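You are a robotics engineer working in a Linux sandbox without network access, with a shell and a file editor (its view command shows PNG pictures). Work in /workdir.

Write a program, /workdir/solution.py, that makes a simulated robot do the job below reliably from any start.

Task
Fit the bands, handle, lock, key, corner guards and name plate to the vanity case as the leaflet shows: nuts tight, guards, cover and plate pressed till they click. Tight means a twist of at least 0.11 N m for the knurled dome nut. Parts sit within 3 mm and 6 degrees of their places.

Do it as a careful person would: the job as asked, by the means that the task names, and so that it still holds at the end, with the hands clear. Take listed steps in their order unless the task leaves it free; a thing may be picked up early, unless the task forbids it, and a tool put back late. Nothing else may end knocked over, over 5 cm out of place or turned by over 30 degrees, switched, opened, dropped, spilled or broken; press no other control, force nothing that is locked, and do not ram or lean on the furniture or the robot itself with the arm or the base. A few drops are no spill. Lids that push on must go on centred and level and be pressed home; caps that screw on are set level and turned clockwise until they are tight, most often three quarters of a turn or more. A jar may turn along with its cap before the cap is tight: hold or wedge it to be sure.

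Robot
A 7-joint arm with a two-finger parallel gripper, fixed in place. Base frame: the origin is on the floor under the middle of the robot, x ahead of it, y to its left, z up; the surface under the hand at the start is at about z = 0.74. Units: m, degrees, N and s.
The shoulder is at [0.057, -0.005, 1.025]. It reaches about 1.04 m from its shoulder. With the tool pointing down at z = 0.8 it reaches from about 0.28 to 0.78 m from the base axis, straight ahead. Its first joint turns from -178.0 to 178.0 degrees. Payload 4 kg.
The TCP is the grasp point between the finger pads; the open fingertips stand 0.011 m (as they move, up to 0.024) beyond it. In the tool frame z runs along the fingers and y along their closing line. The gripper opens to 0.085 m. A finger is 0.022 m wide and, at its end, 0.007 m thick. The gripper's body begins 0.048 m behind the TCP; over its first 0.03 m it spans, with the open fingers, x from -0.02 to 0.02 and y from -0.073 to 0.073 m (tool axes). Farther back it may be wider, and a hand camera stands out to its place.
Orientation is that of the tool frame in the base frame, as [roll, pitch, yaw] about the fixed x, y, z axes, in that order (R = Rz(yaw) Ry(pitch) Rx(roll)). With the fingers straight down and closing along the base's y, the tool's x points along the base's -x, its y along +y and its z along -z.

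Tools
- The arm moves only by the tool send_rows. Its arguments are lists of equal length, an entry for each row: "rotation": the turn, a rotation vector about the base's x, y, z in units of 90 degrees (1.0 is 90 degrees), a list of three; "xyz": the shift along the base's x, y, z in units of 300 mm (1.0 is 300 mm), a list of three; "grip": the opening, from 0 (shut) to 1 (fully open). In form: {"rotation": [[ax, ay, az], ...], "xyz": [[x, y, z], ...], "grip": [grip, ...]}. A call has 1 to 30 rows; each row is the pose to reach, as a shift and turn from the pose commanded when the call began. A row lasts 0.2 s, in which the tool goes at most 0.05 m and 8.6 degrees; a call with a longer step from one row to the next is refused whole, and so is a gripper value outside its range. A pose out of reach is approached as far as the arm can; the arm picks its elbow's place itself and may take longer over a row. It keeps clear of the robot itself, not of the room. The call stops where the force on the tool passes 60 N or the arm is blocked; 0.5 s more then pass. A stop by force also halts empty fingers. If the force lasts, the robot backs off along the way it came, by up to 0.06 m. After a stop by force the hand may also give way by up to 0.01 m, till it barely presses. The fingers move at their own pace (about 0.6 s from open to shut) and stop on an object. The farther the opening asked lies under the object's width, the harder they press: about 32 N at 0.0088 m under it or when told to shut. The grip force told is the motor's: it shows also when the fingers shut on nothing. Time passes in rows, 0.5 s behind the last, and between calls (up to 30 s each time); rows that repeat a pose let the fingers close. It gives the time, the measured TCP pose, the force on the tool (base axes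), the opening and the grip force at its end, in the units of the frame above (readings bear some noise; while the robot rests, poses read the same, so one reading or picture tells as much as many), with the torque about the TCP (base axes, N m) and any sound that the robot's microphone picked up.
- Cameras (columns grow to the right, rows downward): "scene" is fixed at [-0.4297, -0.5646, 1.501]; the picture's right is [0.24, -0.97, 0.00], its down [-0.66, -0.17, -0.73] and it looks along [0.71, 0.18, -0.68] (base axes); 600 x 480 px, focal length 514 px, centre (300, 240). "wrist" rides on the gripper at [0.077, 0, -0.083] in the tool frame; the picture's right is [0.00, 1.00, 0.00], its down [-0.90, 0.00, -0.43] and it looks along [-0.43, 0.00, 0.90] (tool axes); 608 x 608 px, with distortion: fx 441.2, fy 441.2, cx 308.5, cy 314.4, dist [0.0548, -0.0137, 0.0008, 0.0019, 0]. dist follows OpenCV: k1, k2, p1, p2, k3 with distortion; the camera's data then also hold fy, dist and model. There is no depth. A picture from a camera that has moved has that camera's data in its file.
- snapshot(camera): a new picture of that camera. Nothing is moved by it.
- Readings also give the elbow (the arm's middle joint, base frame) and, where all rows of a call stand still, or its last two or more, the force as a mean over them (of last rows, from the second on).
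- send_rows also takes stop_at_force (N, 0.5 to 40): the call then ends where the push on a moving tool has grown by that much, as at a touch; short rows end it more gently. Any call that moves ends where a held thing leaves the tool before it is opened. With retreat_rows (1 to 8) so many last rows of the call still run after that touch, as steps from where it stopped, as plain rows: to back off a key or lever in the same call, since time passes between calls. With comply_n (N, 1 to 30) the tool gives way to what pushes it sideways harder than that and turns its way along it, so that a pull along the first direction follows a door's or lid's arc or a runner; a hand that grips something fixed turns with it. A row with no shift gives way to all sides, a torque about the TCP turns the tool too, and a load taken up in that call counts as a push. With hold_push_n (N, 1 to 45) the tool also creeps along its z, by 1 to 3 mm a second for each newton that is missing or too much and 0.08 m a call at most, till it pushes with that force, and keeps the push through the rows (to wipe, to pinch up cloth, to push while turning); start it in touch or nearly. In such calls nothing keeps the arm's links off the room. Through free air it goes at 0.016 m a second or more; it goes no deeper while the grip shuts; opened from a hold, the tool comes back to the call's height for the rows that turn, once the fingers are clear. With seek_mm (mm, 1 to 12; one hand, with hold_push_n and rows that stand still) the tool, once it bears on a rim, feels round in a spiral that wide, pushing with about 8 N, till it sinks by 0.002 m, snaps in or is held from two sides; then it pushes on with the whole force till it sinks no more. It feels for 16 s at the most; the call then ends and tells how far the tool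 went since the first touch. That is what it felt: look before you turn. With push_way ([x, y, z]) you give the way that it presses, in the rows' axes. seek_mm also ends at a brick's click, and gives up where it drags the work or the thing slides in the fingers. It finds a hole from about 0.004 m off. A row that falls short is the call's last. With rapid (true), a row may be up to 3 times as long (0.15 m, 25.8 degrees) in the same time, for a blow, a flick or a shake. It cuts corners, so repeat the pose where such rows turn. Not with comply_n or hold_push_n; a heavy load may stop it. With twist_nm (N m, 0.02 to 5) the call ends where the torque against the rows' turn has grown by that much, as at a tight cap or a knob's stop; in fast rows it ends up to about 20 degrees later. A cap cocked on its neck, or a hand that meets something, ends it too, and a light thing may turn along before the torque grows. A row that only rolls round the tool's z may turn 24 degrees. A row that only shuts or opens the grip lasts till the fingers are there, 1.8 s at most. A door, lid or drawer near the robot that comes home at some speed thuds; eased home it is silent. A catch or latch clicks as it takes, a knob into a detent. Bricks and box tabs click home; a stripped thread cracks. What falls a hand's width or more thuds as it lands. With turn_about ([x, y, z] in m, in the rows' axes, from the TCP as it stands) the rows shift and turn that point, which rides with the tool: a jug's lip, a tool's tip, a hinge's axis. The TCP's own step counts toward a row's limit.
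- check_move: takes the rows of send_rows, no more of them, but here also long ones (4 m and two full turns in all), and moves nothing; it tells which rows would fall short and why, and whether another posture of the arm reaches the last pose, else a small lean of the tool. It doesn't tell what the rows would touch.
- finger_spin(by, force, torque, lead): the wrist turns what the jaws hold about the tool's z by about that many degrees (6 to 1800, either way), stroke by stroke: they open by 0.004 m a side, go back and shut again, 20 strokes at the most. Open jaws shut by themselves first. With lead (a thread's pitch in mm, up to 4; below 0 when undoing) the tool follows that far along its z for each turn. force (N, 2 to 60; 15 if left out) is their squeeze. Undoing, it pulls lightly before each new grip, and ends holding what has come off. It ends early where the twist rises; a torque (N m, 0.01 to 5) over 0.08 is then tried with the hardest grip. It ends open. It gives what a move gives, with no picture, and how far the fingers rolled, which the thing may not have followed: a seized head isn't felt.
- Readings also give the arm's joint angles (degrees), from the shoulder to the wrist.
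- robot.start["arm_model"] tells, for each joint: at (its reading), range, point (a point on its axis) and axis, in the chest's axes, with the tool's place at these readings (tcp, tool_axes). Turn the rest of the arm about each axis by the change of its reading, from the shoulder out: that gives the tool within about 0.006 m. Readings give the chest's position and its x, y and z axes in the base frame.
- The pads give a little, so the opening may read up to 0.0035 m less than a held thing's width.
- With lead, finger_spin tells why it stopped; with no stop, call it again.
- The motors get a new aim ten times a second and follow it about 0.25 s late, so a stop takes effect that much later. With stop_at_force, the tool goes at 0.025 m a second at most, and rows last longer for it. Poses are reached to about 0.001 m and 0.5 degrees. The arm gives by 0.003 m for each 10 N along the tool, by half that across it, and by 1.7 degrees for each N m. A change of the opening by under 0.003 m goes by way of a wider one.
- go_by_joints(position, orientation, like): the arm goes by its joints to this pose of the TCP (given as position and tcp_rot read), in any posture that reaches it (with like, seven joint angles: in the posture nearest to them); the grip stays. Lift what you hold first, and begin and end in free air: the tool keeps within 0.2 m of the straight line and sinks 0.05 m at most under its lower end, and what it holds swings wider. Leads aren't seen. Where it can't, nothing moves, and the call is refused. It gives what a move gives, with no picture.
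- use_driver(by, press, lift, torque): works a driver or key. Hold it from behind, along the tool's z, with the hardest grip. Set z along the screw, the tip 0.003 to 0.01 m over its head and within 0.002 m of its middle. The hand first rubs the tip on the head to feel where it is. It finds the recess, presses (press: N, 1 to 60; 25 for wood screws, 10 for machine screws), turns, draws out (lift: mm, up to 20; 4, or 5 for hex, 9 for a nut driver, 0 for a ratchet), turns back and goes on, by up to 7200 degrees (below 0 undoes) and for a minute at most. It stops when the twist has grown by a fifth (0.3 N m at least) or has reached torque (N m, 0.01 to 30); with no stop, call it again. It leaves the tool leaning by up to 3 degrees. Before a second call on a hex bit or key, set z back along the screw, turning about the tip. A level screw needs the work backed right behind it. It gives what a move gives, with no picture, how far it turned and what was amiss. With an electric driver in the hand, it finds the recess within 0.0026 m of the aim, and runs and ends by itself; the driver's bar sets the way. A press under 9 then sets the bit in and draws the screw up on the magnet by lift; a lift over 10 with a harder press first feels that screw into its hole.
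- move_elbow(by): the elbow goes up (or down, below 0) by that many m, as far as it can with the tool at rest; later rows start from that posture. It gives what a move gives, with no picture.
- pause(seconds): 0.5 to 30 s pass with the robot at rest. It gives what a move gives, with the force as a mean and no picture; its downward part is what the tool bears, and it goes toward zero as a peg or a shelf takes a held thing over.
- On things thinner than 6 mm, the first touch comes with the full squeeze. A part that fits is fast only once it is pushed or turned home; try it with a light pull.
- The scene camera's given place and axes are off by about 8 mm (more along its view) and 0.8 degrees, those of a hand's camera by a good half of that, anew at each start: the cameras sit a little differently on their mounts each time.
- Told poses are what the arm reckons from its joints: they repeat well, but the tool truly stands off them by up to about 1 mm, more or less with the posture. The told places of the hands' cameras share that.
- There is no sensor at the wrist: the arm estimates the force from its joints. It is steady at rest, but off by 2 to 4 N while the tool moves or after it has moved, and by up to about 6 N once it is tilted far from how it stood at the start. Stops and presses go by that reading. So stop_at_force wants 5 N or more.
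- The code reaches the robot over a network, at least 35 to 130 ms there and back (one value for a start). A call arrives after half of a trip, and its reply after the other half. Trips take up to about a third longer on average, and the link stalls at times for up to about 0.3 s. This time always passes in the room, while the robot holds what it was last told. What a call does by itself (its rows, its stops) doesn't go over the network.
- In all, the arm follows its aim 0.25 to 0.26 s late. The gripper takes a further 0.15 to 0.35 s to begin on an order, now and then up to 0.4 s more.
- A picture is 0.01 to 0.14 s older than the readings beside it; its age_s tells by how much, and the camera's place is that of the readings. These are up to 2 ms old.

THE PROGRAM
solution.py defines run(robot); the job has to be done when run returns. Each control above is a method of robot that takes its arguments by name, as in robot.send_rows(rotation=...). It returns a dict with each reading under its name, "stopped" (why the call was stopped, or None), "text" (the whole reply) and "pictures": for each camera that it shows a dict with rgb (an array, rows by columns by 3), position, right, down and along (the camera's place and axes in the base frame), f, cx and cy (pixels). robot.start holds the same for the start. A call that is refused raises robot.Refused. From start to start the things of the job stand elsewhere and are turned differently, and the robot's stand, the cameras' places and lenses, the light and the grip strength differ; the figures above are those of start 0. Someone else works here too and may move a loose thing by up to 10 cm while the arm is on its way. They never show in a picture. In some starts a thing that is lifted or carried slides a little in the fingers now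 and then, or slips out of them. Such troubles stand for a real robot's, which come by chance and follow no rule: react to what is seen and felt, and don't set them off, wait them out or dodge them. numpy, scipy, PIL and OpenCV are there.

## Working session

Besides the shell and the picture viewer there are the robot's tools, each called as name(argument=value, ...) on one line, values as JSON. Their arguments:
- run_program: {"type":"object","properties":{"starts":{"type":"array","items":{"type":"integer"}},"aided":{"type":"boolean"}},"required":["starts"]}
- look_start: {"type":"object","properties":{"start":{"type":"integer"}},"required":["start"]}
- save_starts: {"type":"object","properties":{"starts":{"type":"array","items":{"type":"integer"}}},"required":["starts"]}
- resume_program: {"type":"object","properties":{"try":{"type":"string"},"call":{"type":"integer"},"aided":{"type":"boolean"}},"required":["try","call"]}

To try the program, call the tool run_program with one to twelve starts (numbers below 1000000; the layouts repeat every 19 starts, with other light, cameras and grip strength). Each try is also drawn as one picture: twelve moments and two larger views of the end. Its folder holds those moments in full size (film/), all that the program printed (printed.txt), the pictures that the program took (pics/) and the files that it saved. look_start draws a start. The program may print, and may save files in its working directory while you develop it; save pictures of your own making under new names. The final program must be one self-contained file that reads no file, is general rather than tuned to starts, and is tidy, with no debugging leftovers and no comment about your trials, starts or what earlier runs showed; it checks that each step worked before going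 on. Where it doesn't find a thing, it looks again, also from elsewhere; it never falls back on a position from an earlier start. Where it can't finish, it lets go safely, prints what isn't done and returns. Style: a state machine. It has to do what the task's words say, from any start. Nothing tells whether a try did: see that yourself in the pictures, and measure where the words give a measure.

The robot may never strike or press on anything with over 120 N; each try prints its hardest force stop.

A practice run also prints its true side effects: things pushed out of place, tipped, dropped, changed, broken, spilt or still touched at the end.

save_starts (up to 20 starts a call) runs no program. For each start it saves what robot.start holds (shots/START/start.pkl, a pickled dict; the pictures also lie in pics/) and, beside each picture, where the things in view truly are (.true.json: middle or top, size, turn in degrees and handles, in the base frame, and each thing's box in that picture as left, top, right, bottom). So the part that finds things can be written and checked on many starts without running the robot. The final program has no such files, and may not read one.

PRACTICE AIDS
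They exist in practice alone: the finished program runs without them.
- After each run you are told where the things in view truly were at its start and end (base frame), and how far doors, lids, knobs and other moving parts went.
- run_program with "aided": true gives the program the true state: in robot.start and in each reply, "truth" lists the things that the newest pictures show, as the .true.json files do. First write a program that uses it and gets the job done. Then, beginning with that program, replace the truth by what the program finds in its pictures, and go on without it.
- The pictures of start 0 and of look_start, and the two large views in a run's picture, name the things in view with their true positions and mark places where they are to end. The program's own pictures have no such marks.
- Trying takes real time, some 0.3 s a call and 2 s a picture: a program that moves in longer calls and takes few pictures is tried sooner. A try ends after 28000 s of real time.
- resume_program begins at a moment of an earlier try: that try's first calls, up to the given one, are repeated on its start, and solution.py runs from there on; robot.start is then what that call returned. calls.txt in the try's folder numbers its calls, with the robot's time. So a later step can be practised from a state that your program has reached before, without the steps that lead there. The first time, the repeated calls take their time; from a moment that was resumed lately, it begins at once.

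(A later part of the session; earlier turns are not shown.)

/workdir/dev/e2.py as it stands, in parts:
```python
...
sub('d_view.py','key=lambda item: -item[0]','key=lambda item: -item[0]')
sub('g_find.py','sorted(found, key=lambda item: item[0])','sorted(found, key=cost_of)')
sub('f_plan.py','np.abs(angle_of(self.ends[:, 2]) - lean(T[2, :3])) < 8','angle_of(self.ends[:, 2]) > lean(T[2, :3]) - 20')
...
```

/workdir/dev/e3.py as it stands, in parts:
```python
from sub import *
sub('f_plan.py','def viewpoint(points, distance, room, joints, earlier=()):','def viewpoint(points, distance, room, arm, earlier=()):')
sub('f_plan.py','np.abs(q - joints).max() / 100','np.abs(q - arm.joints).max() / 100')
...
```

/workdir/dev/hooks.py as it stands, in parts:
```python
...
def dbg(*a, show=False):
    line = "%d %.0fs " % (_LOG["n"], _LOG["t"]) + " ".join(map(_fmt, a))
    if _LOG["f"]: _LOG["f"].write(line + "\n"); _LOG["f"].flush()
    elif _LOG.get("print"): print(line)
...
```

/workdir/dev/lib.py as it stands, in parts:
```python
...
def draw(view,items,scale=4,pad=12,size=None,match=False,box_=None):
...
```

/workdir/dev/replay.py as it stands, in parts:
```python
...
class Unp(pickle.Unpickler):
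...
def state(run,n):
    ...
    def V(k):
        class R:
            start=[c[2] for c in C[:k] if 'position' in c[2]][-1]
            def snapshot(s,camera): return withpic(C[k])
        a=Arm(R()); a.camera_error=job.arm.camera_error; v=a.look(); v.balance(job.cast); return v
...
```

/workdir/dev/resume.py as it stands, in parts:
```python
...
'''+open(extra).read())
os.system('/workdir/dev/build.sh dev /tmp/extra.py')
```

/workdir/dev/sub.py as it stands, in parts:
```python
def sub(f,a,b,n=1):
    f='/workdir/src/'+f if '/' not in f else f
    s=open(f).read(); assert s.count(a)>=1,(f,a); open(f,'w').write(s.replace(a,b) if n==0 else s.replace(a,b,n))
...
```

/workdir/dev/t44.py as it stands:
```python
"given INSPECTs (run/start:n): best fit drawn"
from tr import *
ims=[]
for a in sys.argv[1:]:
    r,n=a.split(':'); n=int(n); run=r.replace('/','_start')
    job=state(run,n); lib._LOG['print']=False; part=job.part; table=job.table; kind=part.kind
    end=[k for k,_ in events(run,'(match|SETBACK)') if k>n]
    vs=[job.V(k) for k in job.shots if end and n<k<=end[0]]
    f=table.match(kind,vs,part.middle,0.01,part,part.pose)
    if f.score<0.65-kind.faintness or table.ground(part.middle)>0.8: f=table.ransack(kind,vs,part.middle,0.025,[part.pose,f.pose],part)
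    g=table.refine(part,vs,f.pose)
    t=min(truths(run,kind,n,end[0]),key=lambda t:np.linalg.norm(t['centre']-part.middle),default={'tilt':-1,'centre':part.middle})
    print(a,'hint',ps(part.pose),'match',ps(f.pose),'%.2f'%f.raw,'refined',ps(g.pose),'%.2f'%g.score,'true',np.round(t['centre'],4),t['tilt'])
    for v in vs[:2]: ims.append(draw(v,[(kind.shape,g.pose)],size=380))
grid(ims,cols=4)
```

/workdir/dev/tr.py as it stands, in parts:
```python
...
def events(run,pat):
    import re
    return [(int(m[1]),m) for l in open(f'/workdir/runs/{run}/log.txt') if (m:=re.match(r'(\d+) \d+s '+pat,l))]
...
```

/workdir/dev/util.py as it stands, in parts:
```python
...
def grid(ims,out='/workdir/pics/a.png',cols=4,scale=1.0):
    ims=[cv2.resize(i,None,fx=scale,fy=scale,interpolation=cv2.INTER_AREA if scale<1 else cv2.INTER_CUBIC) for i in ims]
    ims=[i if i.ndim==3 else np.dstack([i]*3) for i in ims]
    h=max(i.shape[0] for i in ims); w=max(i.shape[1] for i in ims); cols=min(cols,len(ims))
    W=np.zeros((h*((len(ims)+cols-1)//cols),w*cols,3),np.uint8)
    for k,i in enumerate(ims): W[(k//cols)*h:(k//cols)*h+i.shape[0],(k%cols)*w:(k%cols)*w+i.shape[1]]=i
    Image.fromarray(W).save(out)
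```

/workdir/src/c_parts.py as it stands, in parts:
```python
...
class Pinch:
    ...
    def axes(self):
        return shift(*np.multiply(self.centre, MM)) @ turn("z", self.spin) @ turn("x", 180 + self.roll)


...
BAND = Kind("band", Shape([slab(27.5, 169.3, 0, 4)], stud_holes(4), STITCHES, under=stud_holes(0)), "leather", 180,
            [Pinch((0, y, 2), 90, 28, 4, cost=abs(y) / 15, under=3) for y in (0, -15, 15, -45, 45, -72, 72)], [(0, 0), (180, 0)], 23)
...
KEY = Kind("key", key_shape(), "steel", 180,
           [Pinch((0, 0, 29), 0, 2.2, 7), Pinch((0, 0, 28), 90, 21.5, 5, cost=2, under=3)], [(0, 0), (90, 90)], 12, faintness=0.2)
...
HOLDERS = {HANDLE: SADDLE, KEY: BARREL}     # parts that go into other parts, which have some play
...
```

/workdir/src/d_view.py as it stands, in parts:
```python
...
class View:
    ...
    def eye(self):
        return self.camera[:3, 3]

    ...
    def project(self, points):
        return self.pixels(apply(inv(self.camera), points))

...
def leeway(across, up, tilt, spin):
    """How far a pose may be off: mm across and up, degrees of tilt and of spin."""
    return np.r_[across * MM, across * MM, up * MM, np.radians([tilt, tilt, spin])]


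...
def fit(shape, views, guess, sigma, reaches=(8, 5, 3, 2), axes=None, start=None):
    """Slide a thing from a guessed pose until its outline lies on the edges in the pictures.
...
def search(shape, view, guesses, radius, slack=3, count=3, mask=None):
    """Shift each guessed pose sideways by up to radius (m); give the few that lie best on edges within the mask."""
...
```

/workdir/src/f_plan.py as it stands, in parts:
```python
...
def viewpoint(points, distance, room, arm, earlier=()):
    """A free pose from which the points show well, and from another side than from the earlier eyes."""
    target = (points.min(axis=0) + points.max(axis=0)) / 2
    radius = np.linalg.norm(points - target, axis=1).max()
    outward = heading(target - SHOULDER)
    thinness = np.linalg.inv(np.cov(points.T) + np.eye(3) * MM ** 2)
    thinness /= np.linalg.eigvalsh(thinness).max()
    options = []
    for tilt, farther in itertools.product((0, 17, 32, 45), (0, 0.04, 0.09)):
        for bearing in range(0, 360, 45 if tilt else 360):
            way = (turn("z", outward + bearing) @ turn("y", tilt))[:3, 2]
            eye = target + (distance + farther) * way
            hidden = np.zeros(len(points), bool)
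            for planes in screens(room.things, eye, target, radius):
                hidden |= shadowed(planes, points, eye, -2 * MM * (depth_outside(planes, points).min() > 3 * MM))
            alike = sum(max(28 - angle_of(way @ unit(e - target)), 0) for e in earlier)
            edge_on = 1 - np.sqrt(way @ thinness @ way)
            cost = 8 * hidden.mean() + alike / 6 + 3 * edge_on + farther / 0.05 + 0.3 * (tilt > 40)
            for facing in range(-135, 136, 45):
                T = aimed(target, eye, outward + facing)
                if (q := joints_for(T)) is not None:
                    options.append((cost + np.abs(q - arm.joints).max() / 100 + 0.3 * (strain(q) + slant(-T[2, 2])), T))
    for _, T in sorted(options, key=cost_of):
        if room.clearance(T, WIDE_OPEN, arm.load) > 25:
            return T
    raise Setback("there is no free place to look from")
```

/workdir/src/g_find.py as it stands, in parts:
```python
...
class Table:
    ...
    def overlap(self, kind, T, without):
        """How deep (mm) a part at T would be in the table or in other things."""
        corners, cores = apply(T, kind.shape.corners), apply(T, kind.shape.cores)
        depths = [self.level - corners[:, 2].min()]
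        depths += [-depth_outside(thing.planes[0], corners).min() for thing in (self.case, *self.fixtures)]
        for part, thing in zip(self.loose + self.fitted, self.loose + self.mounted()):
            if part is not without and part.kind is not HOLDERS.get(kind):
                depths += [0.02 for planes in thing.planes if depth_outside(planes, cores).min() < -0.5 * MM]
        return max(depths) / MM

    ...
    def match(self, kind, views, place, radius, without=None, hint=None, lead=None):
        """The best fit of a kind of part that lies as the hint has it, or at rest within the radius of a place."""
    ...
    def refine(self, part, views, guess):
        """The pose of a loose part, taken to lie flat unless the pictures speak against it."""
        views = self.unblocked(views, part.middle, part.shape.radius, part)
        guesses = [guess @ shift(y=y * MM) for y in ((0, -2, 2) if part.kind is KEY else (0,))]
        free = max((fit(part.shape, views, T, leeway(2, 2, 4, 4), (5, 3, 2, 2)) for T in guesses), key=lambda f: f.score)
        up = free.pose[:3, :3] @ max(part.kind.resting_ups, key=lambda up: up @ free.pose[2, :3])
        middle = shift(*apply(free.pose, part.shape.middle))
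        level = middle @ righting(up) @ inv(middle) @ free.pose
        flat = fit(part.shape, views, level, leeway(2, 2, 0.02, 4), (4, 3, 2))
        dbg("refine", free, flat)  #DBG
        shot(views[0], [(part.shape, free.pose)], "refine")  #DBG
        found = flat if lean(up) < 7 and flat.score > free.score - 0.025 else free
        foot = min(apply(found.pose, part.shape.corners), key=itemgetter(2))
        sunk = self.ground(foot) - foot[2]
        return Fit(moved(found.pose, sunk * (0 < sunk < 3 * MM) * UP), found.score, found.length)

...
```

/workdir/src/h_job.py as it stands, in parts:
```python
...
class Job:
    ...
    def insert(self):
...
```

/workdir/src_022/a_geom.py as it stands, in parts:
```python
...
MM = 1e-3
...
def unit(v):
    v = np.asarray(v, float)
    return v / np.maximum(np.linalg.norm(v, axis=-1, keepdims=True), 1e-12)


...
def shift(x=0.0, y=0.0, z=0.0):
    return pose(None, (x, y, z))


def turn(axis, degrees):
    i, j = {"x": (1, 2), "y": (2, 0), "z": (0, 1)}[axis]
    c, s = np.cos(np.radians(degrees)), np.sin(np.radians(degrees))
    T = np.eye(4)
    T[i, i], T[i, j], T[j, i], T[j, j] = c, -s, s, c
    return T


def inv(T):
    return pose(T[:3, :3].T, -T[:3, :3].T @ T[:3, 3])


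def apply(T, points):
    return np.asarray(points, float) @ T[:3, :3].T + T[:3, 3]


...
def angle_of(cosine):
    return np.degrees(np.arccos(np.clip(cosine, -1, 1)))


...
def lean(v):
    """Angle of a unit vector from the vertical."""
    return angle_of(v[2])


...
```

View /workdir/pics/a.png

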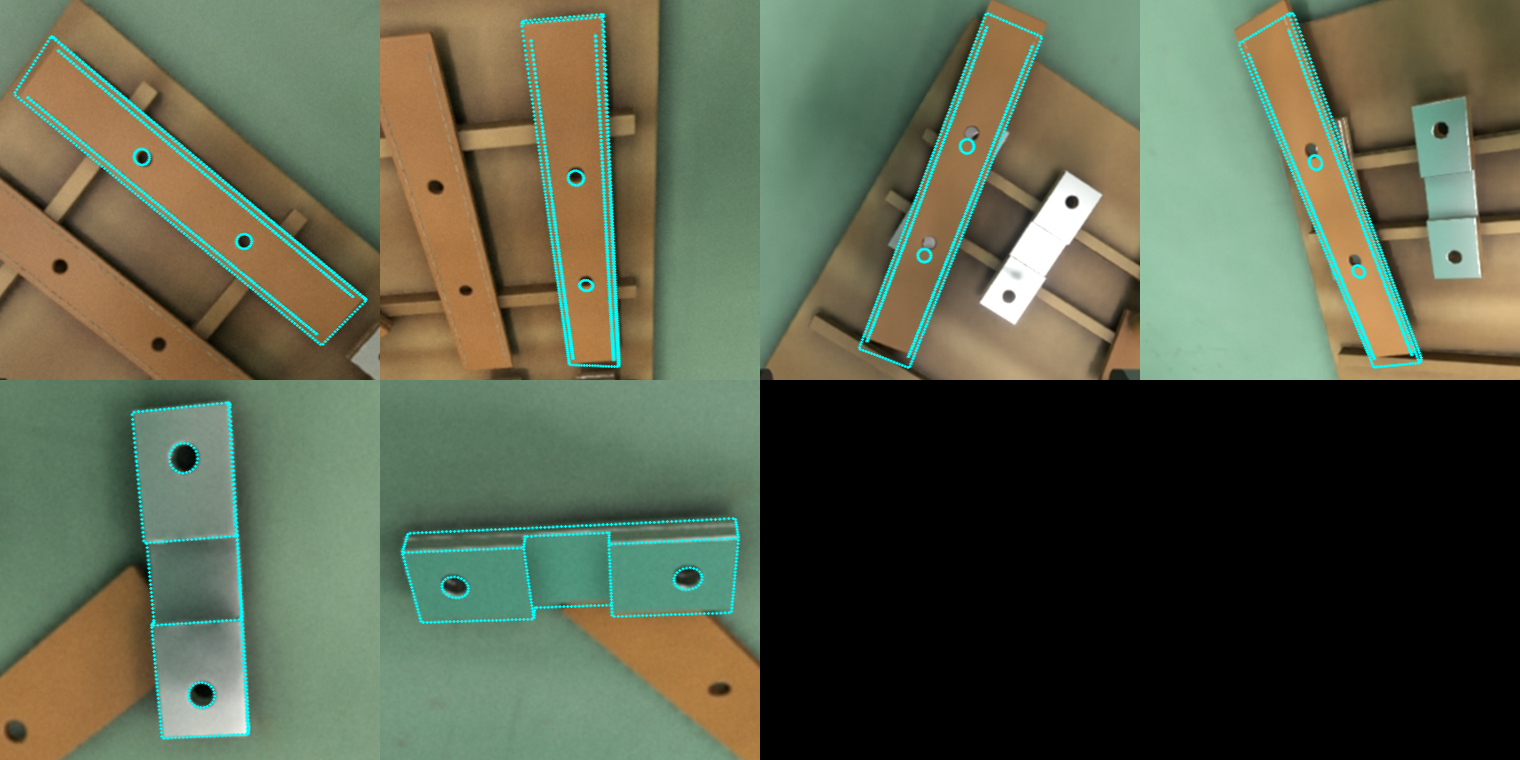

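```bash
cd /workdir && cat > /tmp/e1.py <<'E'
import sys; sys.path.insert(0,'/workdir/dev')
from sub import *
sub('g_find.py','''        guesses = [guess @ shift(y=y * MM) for y in ((0, -2, 2) if part.kind is KEY else (0,))]
''','''        guesses = [guess @ shift(y=y * MM) for y in {KEY: (0, -2, 2), BAND: (0, -4, 4, -8, 8)}.get(part.kind, [0])]
''')
sub('g_find.py','''        found = flat if lean(up) < 7 and flat.score > free.score - 0.025 else free
''','''        found = flat if flat.score > free.score - 0.025 * (lean(up) < 7) else free
''')
sub('g_find.py','''            if part is not without and part.kind is not HOLDERS.get(kind):
''','''            mistakable = part in self.fitted or part.kind.material == kind.material
            if mistakable and part is not without and part.kind is not HOLDERS.get(kind):
''')
E
python3 /tmp/e1.py;  ./py dev/t44.py 022/0:34 022/4:121 022/0:339; cat dev/t35.py dev/t24.py; python3 dev/drops.py 022 | cut -c1-200 | head -80
```

```text
022/0:34 hint [578.7 -40.8 763.0] yaw -133.9 tilt 177.6 match [578.4 -40.0 761.6] yaw 46.1 tilt 7.5 0.67 refined [578.4 -39.9 762.3] yaw 46.1 tilt 8.2 0.67 true [ 0.578 -0.041  0.76 ] 0
022/4:121 hint [711.9 -150.6 766.3] yaw 55.2 tilt 2.5 match [716.1 -154.1 766.6] yaw 55.2 tilt 1.1 0.66 refined [721.4 -157.8 766.6] yaw 55.2 tilt 0.0 0.72 true [ 0.721 -0.158  0.768] 0
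022/0:339 hint [629.8 99.0 746.9] yaw 56.4 tilt 30.3 match [629.4 98.2 742.6] yaw 60.0 tilt 7.1 0.83 refined [629.4 98.2 743.5] yaw 60.0 tilt 7.0 0.83 true [0.628 0.097 0.747] 5
from replay import *
run,n=sys.argv[1].split(':'); job=state(run,int(n)); part=job.part; table=job.table; room=table.room(part); kind=part.kind; at=part.pose; up=at[2,:3]
dbg(at, 'case', table.case.pose, inv(table.case.pose)@at, up)
holds=[(cost + slant(-up @ tool[:3, 2]), pinch, tool) for cost, pinch, tool in holds_on(kind, kind.pinches + rough_pinches(kind, up), [up], ())]
print(len(holds))
from collections import Counter
c=Counter()
for cost,pinch,tool in holds:
    key=(tuple(np.round(pinch.centre)),pinch.roll)
    if fouls(kind,pinch,tool): c[key,'foul']+=1; continue
    T=at@tool
    if any(joints_for(B) is None for B in (T,T@shift(z=-.035),moved(T,.03*UP))): c[key,'reach']+=1; continue
    cl=room.clearance(T,pinch.width+6)
    c[key,'free' if cl>0.3 else 'blocked']+=1
for k in sorted(c): print(k,c[k])
tumble=Tumble(kind,at); spots=table.free_spots(part); print('spots',spots)
rows=[]
for cost,pinch,tool in holds:
    if fouls(kind,pinch,tool): continue
    taking,_,op=best_place(tool,[(at,0)],room,pinch.width,TAKING,rise=.03)
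    if taking<np.inf:
        tc,k,drop=tumble.best(tool,pinch.width); rows.append((cost+taking+tc,cost,taking,tc,lean(tumble.ups[k]),drop,pinch.centre[0],pinch.roll,lean(-(at@tool)[:3,2]),tool,pinch))
for r in sorted(rows,key=lambda r:r[0])[:14]: print(np.array(r[:-2]).round(1), len(tumble.goals(r[-2],r[-1].width,spots,room)[0]))
from replay import *
import time
def plan(job,part,verbose=True):
    table=job.table; room=table.room(part); case=table.case.pose
    seats=[(T,0.) for k,p in job.todo if k is part.kind for T in k.twins(case@p)]
    t=time.time(); d=best_grasp(part.kind,[(part.pose,0)],seats,room,()); t1=time.time()
    dbg(' at',part.pose,'up',lean(part.pose[2,:3]),heading(part.pose[2,:3]),'direct',d.cost,d.tool,d.goal,'%.1fs'%(t1-t))
    if d.cost<4: return d,None
    g=interim_grasp(part.kind,part.pose,table.free_spots(part),seats,room,())
    if g: dbg(' interim',g.cost,'w',float(g.pinch.width),'c',float(g.pinch.cost),'open',g.opening,'lean',lean(-(g.start@g.tool)[:3,2]),lean(-(g.goal@g.tool)[:3,2]),'goal',g.goal,heading(g.goal[2,:3]),'%.1fs'%(time.time()-t1))
    else: print(' NONE %.1fs'%(time.time()-t1))
    return d,g
if __name__=='__main__':
  for a in sys.argv[1:]:
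    run,n=a.split(':'); job=state('020_start'+run if len(run)<3 else run,int(n)); print(a,job.part.kind.name); plan(job,job.part)
band 10:267 aside:290 nw:303 aside:323 nw:334 ready:357 OK 162s
band 4:89 ready:115 OK 61s
band 4:137 aside:159 nw:173 aside:191 nw:207 aside:229 nw:247 aside:269 ready:301 OK 309s
bridge 0:606 aside:628 aside:648 aside:666 aside:684 aside:702 aside:720 aside:738 aside:756 NOWAY:767 ready:785 nogo:790 ready:796 nogo:801 ready:807 nogo:812 aside:814 ready:841 nogo:846 GAVEUP
bridge 10:926 ready:954 notsit:965 slip:980 moved:995 ready:1017 OK 160s
bridge 10:1039 slip:1063 aside:1084 slip:1085 aside:1104 ready:1132 nogo:1137 ready:1143 nogo:1148 cantfit:1152 GAVEUP
bridge 12:547 ready:573 OK 51s
bridge 12:600 ready:626 OK 47s
bridge 17:484 ns:516 ready:534 nogo:539 ready:545 nogo:550 ready:556 nogo:560 aside:562 ready:587 nogo:592 GAVEUP
bridge 2:893 ready:918 OK 45s
bridge 2:965 aside:987 ready:1015 OK 103s
bridge 4:599 ready:625 OK 51s
bridge 4:668 aside:687 slip:706 aside:725 cantfit:747 cantfit:750 aside:751 cantfit:774 cantfit:777 GAVEUP
 guard 1:92 ready:120 OK 45s
 guard 1:160 aside:182 ready:210 OK 98s
 guard 1:254 ns:288 ns:314 ns:341 ns:367 nw:393 GAVEUP
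 guard 13:71 ready:97 OK 46s
 guard 13:177 aside:197 aside:219 ready:247 OK 157s
 guard 13:279 aside:301 aside:319 ready:354 OK 160s
 guard 18:75 aside:97 aside:119 ready:145 OK 135s
 guard 18:164 ready:192 OK 52s
 guard 18:234 aside:256 ready:284 OK 116s
 guard 3:75 aside:97 ready:125 OK 107s
 guard 3:146 ready:174 OK 47s
 guard 3:215 aside:235 aside:255 ready:285 OK 133s
 guard 5:93 ready:119 OK 51s
 guard 5:144 aside:166 slip:168 aside:189 ready:217 OK 165s
 guard 5:263 aside:283 ready:313 OK 106s
 guard 9:76 aside:120 ready:148 OK 151s
 guard 9:211 aside:233 nw:248 ready:276 OK 135s
 guard 9:302 ns:344 ready:381 OK 143s
handle 0:403 aside:425 aside:446 ready:474 notsit:486 moved:494 aside:508 ready:539 notsit:551 ready:567 notsit:579 moved:588 GAVEUP
handle 10:812 ready:838 nogo:841 ready:847 nogo:852 ready:858 nogo:863 aside:865 ready:890 nogo:895 ready:901 nogo:906 GAVEUP
handle 12:499 ready:527 OK 53s
handle 17:436 ready:460 OK 40s
handle 2:589 ns:651 ns:706 ns:760 ns:814 ns:868 GAVEUP
handle 4:437 aside:458 aside:480 ready:508 nogo:513 ready:519 nogo:524 ready:530 nogo:535 aside:537 ready:564 nogo:569 ready:575 nogo:580 GAVEUP
key 1:669 nw:682 missed:701 missed:715 missed:731 nw:741 GAVEUP
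key 13:810 nw:823 nw:836 nw:869 nw:901 ns:971 GAVEUP
key 18:761 nw:774 nw:785 nw:818 nw:861 ns:929 GAVEUP
key 3:692 nw:705 NOWAY:716 NOWAY:721 NOWAY:726 NOWAY:731 GAVEUP
key 5:887 nw:900 nw:911 ns:981 nw:1009 nw:1042 GAVEUP
key 9:626 nw:639 nw:672 nw:683 nw:727 nw:760 GAVEUP
barrel 1:406 nw:419 (redrop)
barrel 1:439 aside:461 ready:487 OK 95s
barrel 13:380 ns:414 ns:445 ns:491 ns:517 ns:548 GAVEUP
barrel 18:310 ns:340 ns:362 ns:384 ns:406 ns:428 GAVEUP
barrel 3:311 ns:341 ns:363 ns:385 ns:407 ns:429 GAVEUP
barrel 5:335 ns:400 ns:449 ns:501 ns:540 ns:595 GAVEUP
barrel 9:401 (redrop)
barrel 9:423 ready:451 OK 52s
 cover 1:601 (redrop)
 cover 1:623 ready:649 OK 53s
 cover 13:669 (redrop)
 cover 13:693 aside:713 badheld:717 aside:718 nw:730 cantfit:752 cantfit:755 aside:756 ready:782 nogo:787 GAVEUP
 cover 18:584 nif:588 nif:590 aside:591 nw:602 (redrop)
 cover 18:651 ready:675 nogo:679 ready:685 nogo:690 ready:696 nogo:701 aside:703 ready:727 nogo:732 ready:738 nogo:742 GAVEUP
 cover 3:580 aside:600 (redrop)
 cover 3:621 aside:645 ready:671 OK 106s
 cover 5:818 (redrop)
 cover 5:840 ready:866 OK 53s
 cover 9:554 (redrop)
 cover 9:579 ready:603 OK 37s
 plate 1:512 NOWAY:527 NOWAY:532 nw:537 moved:573 moved:584 GAVEUP
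 plate 13:563 (redrop)
 plate 13:588 moved:608 missed:622 missed:638 NOWAY:648 nw:653 GAVEUP
 plate 18:443 aside:463 aside:487 aside:511 (redrop)
 plate 18:535 NOWAY:548 NOWAY:553 NOWAY:558 NOWAY:563 NOWAY:568 GAVEUP
 plate 3:444 missed:467 aside:486 slip:507 aside:531 ready:557 OK 217s
 plate 5:609 nw:660 nw:702 (redrop)
 plate 5:726 nw:772 ready:794 OK 113s
 plate 9:473 (redrop)
 plate 9:496 ready:522 OK 61s
nut 10:1171 ns:1207 cantfit:1224 (redrop)
nut 10:1227 aside:1249 cantfit:1276 cantfit:1280 aside:1281 cantfit:1303 cantfit:1307 aside:1308 cantfit:1332 GAVEUP
nut 12:667 (redrop)
nut 12:690 aside:711 ready:737 OK 75s
nut 17:615 ns:647 (redrop)
nut 17:663 rm has fallen short of its aim:689 rm has fallen short of its aim:695 cantfit:704 aside:706 slip:724 aside:745 slip:747 GAVEUP
nut 2:1034 (redrop)
```

```bash
cd /workdir && cat > /tmp/t.py <<'E'
from tr import *
run='022_start0'; n=34
job=state(run,n); part=job.part; table=job.table; kind=part.kind
end=[k for k,_ in events(run,'(match|SETBACK)') if k>n]
vs=[job.V(k) for k in job.shots if end and n<k<=end[0]]
f=table.match(kind,vs,part.middle,0.01,part,part.pose)
for g in table.last_fits: dbg(g,g.raw)
g=table.refine(part,vs,f.pose)
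T=shift(.578,-.041,.758)@turn('z',46.1)
h=fit(kind.shape,vs,T,leeway(2,2,.02,4),(4,3,2)); dbg(h)
grid([draw(v,[(kind.shape,x.pose)],size=380,box_=(*v.project(apply(T,(0,.065,0))),60)) for v in vs for x in (g,h)],cols=4)
E
./py /tmp/t.py
```

```text
0 0s Fit(0.76 4387 [578.4 -40.0 761.6 y46.1 t7.5]) 0.668
0 0s Fit(0.76 4399 [578.4 -39.9 762.2 y46.1 t8.1]) 0.665
0 0s Fit(-0.04 4206 [585.4 -49.3 752.2 y23.3 t5.0]) 0.111
0 0s Fit(0.76 4395 [578.4 -39.9 762.0 y46.1 t7.7]) 0.667
0 0s Fit(-0.02 1886 [582.7 -49.6 755.9 y-158.2 t173.7]) 0.191
0 0s Fit(-0.07 1744 [577.1 -49.6 758.3 y-113.5 t176.1]) 0.172
0 0s refine Fit(0.67 4404 [578.4 -39.9 762.3 y46.1 t8.2]) Fit(0.64 4065 [578.1 -40.3 760.4 y46.2 t0.0])
0 0s Fit(0.65 4039 [578.5 -40.7 759.0 y46.2 t0.0])
```

View /workdir/pics/a.png

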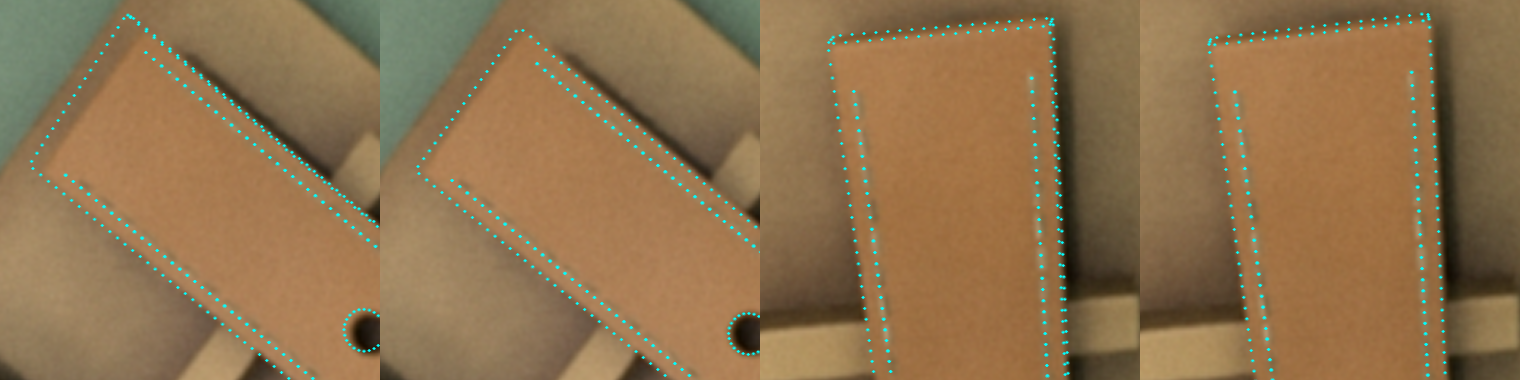

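```bash
cd /workdir && cat > /tmp/e1.py <<'E'
import sys; sys.path.insert(0,'/workdir/dev')
from sub import *
sub('f_plan.py','''    thinness = np.linalg.inv(np.cov(points.T) + np.eye(3) * MM ** 2)
    thinness /= np.linalg.eigvalsh(thinness).max()
''','''    variances, axes = np.linalg.eigh(np.cov(points.T) + np.eye(3) * MM ** 2)
    thinness = np.sqrt(variances[0] / variances)[:, None] * axes.T
    crosswise = np.sqrt(np.minimum(variances[1] / variances, 1))[:, None] * axes.T
''')
sub('f_plan.py','''            alike = sum(max(28 - angle_of(way @ unit(e - target)), 0) for e in earlier)
            edge_on = 1 - np.sqrt(way @ thinness @ way)
            cost = 8 * hidden.mean() + alike / 6 +''','''            alike = sum(max(0.48 - np.linalg.norm(crosswise @ (way - unit(e - target))), 0) for e in earlier)
            edge_on = 1 - np.linalg.norm(thinness @ way)
            cost = 8 * hidden.mean() + 9 * alike +''')
sub('g_find.py','0.025 * (lean(up) < 7)','0.03 * (lean(up) < 10)')
E
python3 /tmp/e1.py; python3 dev/drops.py 022 nut saddle | cut -c1-200; cat dev/G.sh; dev/G.sh 022/10 1171 1335 'grasp|match|refine|held|SETB|DROP' 170 | head -50
```

```text
nut 10:1171 ns:1207 cantfit:1224 (redrop)
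nut 10:1227 aside:1249 cantfit:1276 cantfit:1280 aside:1281 cantfit:1303 cantfit:1307 aside:1308 cantfit:1332 GAVEUP
nut 12:667 (redrop)
nut 12:690 aside:711 ready:737 OK 75s
nut 17:615 ns:647 (redrop)
nut 17:663 rm has fallen short of its aim:689 rm has fallen short of its aim:695 cantfit:704 aside:706 slip:724 aside:745 slip:747 GAVEUP
nut 2:1034 (redrop)
nut 2:1061 ns:1097 rm has fallen short of its aim:1114 ready:1120 OK 84s
nut 4:800 ns:830 (redrop)
nut 4:845 ns:879 cantfit:899 cantfit:903 aside:904 cantfit:928 cantfit:932 GAVEUP
saddle 0:236 ready:261 notsit:272 ready:291 OK 90s
saddle 0:356 ready:383 OK 54s
saddle 10:675 ready:699 nogo:704 ready:710 nogo:715 ready:721 nogo:726 aside:728 ready:756 nogo:761 ready:767 nogo:772 GAVEUP
saddle 12:319 ready:346 OK 58s
saddle 12:367 aside:389 moved:409 aside:422 nw:442 nw:453 ready:479 OK 223s
saddle 17:262 ready:292 OK 59s
saddle 17:313 aside:335 slip:360 ready:385 notsit:396 ready:415 OK 170s
saddle 2:336 ready:362 notsit:373 ready:391 notsit:402 ready:420 OK 112s
saddle 2:439 slip:461 aside:482 slip:483 aside:506 nw:521 ready:568 OK 247s
saddle 4:328 ready:353 nogo:357 ready:363 nogo:368 ready:374 nogo:379 aside:381 ready:404 nogo:409 ready:415 nogo:419 GAVEUP
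#!/bin/bash
# G.sh run/start a b pattern [width]
awk -v a=$2 -v b=$3 '$1>=a && $1<=b' /workdir/runs/${1/\//_start}/log.txt | grep -E "$4" | sed -E 's/^([0-9]+) [0-9]+s /\1 /; s/\.000//g' | cut -c1-${5:-140}
1171 DROP nut [425.0 -332.1 923.7 y-9.1 t179.8]
1172 SETBACK ALIGN nut chaos
1207 SETBACK SEARCH nut a nut is not to be seen
1212 match nut Fit(0.87 320 [-0.30 -419.17 750.11 | -3.0 -1.6 1.5])
1212 refine Fit(0.84 320 [-0.32 -419.15 750.10 | -2.7 -1.4 0.7]) Fit(0.84 318 [-0.46 -418.87 749.96 | -0.0 -0.0 -0.6])
1212 grasp nut 18 [-0.0 -0.0 28.1 y-45.0 t180.0] 30 0.892 0.892 [-70.00 -28.00 16.00 | 0.0 0.0 0.0] [424.72 -331.83 842.27 | 0.0 0.0 5.9]
1215 refine Fit(0.70 497 [-1.11 -419.20 751.21 | 1.1 0.8 -0.2]) Fit(0.70 497 [-1.02 -419.34 751.33 | 0.0 -0.0 -0.6])
1215 before grasp Fit(0.70 497 [-1.02 -419.34 751.33 | 0.0 -0.0 -0.6]) (0.912 176.746)
1217 at grasp [-0.30 0.10 0.52 | -0.1 0.0 -0.1]
1221 held Fit(0.80 224 [425.4 -332.2 895.1 y35.8 t0.3]) [0.78 -0.01 -0.00 | 0.0 0.0 0.0] alt 1.035 0.997 0.934
1224 held Fit(0.71 242 [426.4 -331.2 867.3 y36.9 t11.5]) [-0.54 -0.01 -8.22 | 0.0 11.3 0.0] alt 0.546 0.511 0.853
1224 SETBACK ALIGN nut the nut cannot be fitted as it is held
1227 DROP nut [426.8 -332.7 914.8 y-8.8 t168.7]
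1228 SETBACK ALIGN nut chaos
1242 match nut Fit(0.75 323 [373.4 -353.1 834.5 y-178.4 t86.3])
1242 refine Fit(0.79 323 [373.4 -353.0 834.5 y-173.1 t85.8]) Fit(0.76 321 [373.1 -353.3 834.8 y-141.9 t90.0])
1242 grasp nut 18 [21.9 -5.9 14.5 y165.0 t132.0] 30 3.535 inf None [90.9 -500.3 754.2 y179.2 t28.1]
1245 refine Fit(0.80 499 [373.3 -353.1 834.4 y-170.4 t86.7]) Fit(0.79 484 [373.0 -353.3 834.6 y-145.4 t90.0])
1245 before grasp Fit(0.79 484 [373.0 -353.3 834.6 y-145.4 t90.0]) (0.910 163.559)
1247 at grasp [-0.02 0.17 0.43 | -0.1 -0.1 0.1]
1253 held Fit(0.78 222 [91.2 -500.2 789.2 y179.2 t28.2]) [0.42 -0.12 -0.01 | -0.0 -0.1 -0.0] alt 0.990 0.957 0.889
1262 match nut Fit(0.91 310 [90.11 -499.48 750.83 | 4.7 -1.7 -1.9])
1262 refine Fit(0.89 310 [90.12 -499.46 750.83 | 4.9 -1.7 -2.2]) Fit(0.87 308 [89.86 -500.06 750.57 | 0.0 0.0 -3.6])
1262 grasp nut 18 [0.0 0.0 28.1 y0.0 t180.0] 30 0.864 0.864 [-70.00 -28.00 16.00 | 0.0 0.0 0.0] [424.4 -331.5 842.0 y-39.0 t0.0]
1265 refine Fit(0.87 485 [90.23 -499.63 750.83 | 3.0 -2.2 -4.6]) Fit(0.85 484 [89.92 -499.95 750.64 | 0.0 -0.0 -4.5])
1265 before grasp Fit(0.85 484 [89.92 -499.95 750.64 | 0.0 -0.0 -4.5]) (0.875 175.675)
1267 at grasp [-0.14 -0.24 0.33 | 0.3 -0.1 -0.3]
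1273 held Fit(0.77 204 [425.12 -331.95 895.44 | 0.2 -0.1 -9.2]) [0.18 -0.02 -0.00 | 0.0 0.0 0.0] alt 1.014 0.988 0.940
1276 held Fit(0.72 189 [424.96 -331.64 863.61 | -0.6 -8.2 -8.6]) [-1.86 -0.38 -4.71 | -0.0 8.3 0.0] alt 0.605 0.565 0.843
1276 SETBACK ALIGN nut the nut cannot be fitted as it is held
1280 held Fit(0.88 172 [426.31 -331.82 897.70 | 0.1 1.5 -9.3]) [2.00 0.31 -3.35 | -0.0 -1.4 -0.0] alt 0.919 0.879 0.945
1280 SETBACK ALIGN nut the nut cannot be fitted as it is held
1291 match nut Fit(0.88 315 [90.03 -499.80 750.53 | -1.8 0.3 1.2])
1291 refine Fit(0.85 315 [90.07 -499.78 750.53 | -1.7 0.0 1.7]) Fit(0.85 314 [90.07 -499.63 750.54 | -0.0 -0.0 2.2])
1291 grasp nut 18 [0.0 0.0 28.1 y0.0 t180.0] 30 0.864 0.864 [-70.00 -28.00 16.00 | 0.0 0.0 0.0] [424.4 -331.4 842.0 y-39.0 t0.0]
1294 refine Fit(0.85 489 [90.06 -499.76 750.70 | -0.9 0.0 2.8]) Fit(0.85 489 [90.07 -499.67 750.71 | -0.0 -0.0 4.3])
1294 before grasp Fit(0.85 489 [90.07 -499.67 750.71 | -0.0 -0.0 4.3]) (0.886 174.299)
1296 at grasp [0.36 -0.35 0.21 | 0.2 -0.2 -0.1]
1300 held Fit(0.76 216 [423.98 -331.07 894.82 | 0.1 -0.0 -8.9]) [-0.45 -0.10 -0.00 | 0.0 0.0 0.0] alt 1.017 0.989 0.938
1303 held Fit(0.79 166 [424.36 -332.08 865.09 | -1.5 -15.2 -9.1]) [-2.09 -0.06 -7.99 | 0.0 15.1 0.0] alt 0.516 0.478 0.881
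1303 SETBACK ALIGN nut the nut cannot be fitted as it is held
1307 held Fit(0.82 166 [423.86 -330.94 895.18 | 0.3 0.3 -8.9]) [0.10 0.03 -0.00 | 0.0 0.0 -0.0] alt 1.038 0.998 0.933
1307 SETBACK ALIGN nut the nut cannot be fitted as it is held
1320 match nut Fit(0.78 314 [87.63 -499.49 751.17 | 10.6 4.0 0.8])
1320 refine Fit(0.70 313 [87.52 -499.19 751.31 | 13.1 4.6 1.7]) Fit(0.80 317 [88.15 -500.79 750.50 | -0.0 0.0 0.9])
1320 grasp nut 18 [1.7 6.3 27.1 y-105.0 t180.0] 30 0.439 0.439 [-70.00 -28.00 16.00 | 0.0 0.0 0.0] [424.3 -331.8 842.5 y66.0 t0.0]
1323 refine Fit(0.75 496 [88.29 -500.75 750.52 | 0.6 0.7 1.6]) Fit(0.75 496 [88.36 -500.79 750.51 | -0.0 0.0 2.3])
1323 before grasp Fit(0.75 496 [88.36 -500.79 750.51 | -0.0 0.0 2.3]) (0.822 179.778)
1325 at grasp [-0.05 0.00 1.00 | 0.0 -0.3 0.2]
1329 held Fit(0.77 207 [423.9 -331.2 895.3 y96.2 t0.1]) [-0.14 -0.03 -0.01 | 0.0 0.0 0.0] alt 1.023 0.998 0.946
```

```bash
cd /workdir && cat > /tmp/t.py <<'E'
import re,glob
for f in sorted(glob.glob('/workdir/runs/0[12][0-9]_start*/log.txt')):
    L=open(f).read().split('\n'); g=None
    for i,l in enumerate(L):
        if ' at grasp ' in l: g=i
        if 'SETBACK' in l and ('slipped' in l or 'not in the fingers' in l) and g is not None:
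            mv=[x for x in L[g:i] if '   . ' in x]
            z=re.search(r'z(\d+)',mv[-1])[1]; t=int(l.split()[1][:-1])-int(L[g].split()[1][:-1])
            print(f.split('/')[3].replace('_start','/'),l.split()[0],' '.join(l.split()[3:6])[:22],'dt',t,'calls',len(mv),mv[-1].split()[3],'z',z,'thud'*('thud' in mv[-1]),end=' | ')
E
python3 /tmp/t.py
```

```text
018/3 135 ALIGN name plate dt 4 calls 3 send_rows z 900  | 018/3 136 ALIGN name plate dt 4 calls 3 send_rows z 900  | 018/3 137 ALIGN name plate dt 4 calls 3 send_rows z 900  | 018/3 138 SET_ASIDE name plate dt 5 calls 4 send_rows z 900  | 020/1 183 PICK corner guard dt 4 calls 2 send_rows z 807  | 020/2 239 PICK saddle the dt 4 calls 2 send_rows z 807  | 020/4 47 ALIGN corner guard dt 8 calls 4 go_by_joints z 1072 thud | 020/4 292 ALIGN band the dt 7 calls 4 go_by_joints z 913 thud | 021/10 154 SET_ASIDE corner guard dt 10 calls 5 send_rows z 821  | 021/12 208 ALIGN band the dt 7 calls 4 go_by_joints z 911  | 021/14 97 PICK corner guard dt 3 calls 2 send_rows z 798  | 021/14 99 SEARCH corner guard dt 5 calls 4 send_rows z 800  | 021/5 433 ALIGN nut the dt 7 calls 4 go_by_joints z 955 thud | 021/6 685 PICK nut the dt 3 calls 2 send_rows z 805  | 022/10 980 ALIGN bridge the dt 14 calls 4 go_by_joints z 971  | 022/10 1063 ALIGN bridge the dt 11 calls 4 go_by_joints z 954  | 022/10 1085 SET_ASIDE bridge the dt 6 calls 3 send_rows z 911  | 022/12 646 PICK nut the dt 4 calls 2 send_rows z 796  | 022/17 360 ALIGN saddle the dt 6 calls 3 send_rows z 850  | 022/17 724 ALIGN nut the dt 6 calls 3 send_rows z 859  | 022/17 747 SET_ASIDE nut the dt 10 calls 4 go_by_joints z 910  | 022/18 588 ALIGN lock cover dt 14 calls 8 send_rows z 917  | 022/18 590 ALIGN lock cover dt 16 calls 9 pause z 917  | 022/2 461 ALIGN saddle the dt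 6 calls 4 go_by_joints z 909  | 022/2 483 SET_ASIDE saddle the dt 5 calls 3 send_rows z 963  | 022/3 507 ALIGN name plate dt 5 calls 3 send_rows z 911  | 022/4 706 ALIGN bridge the dt 5 calls 3 send_rows z 912  | 022/5 168 SET_ASIDE corner guard dt 6 calls 4 go_by_joints z 910  | 
```

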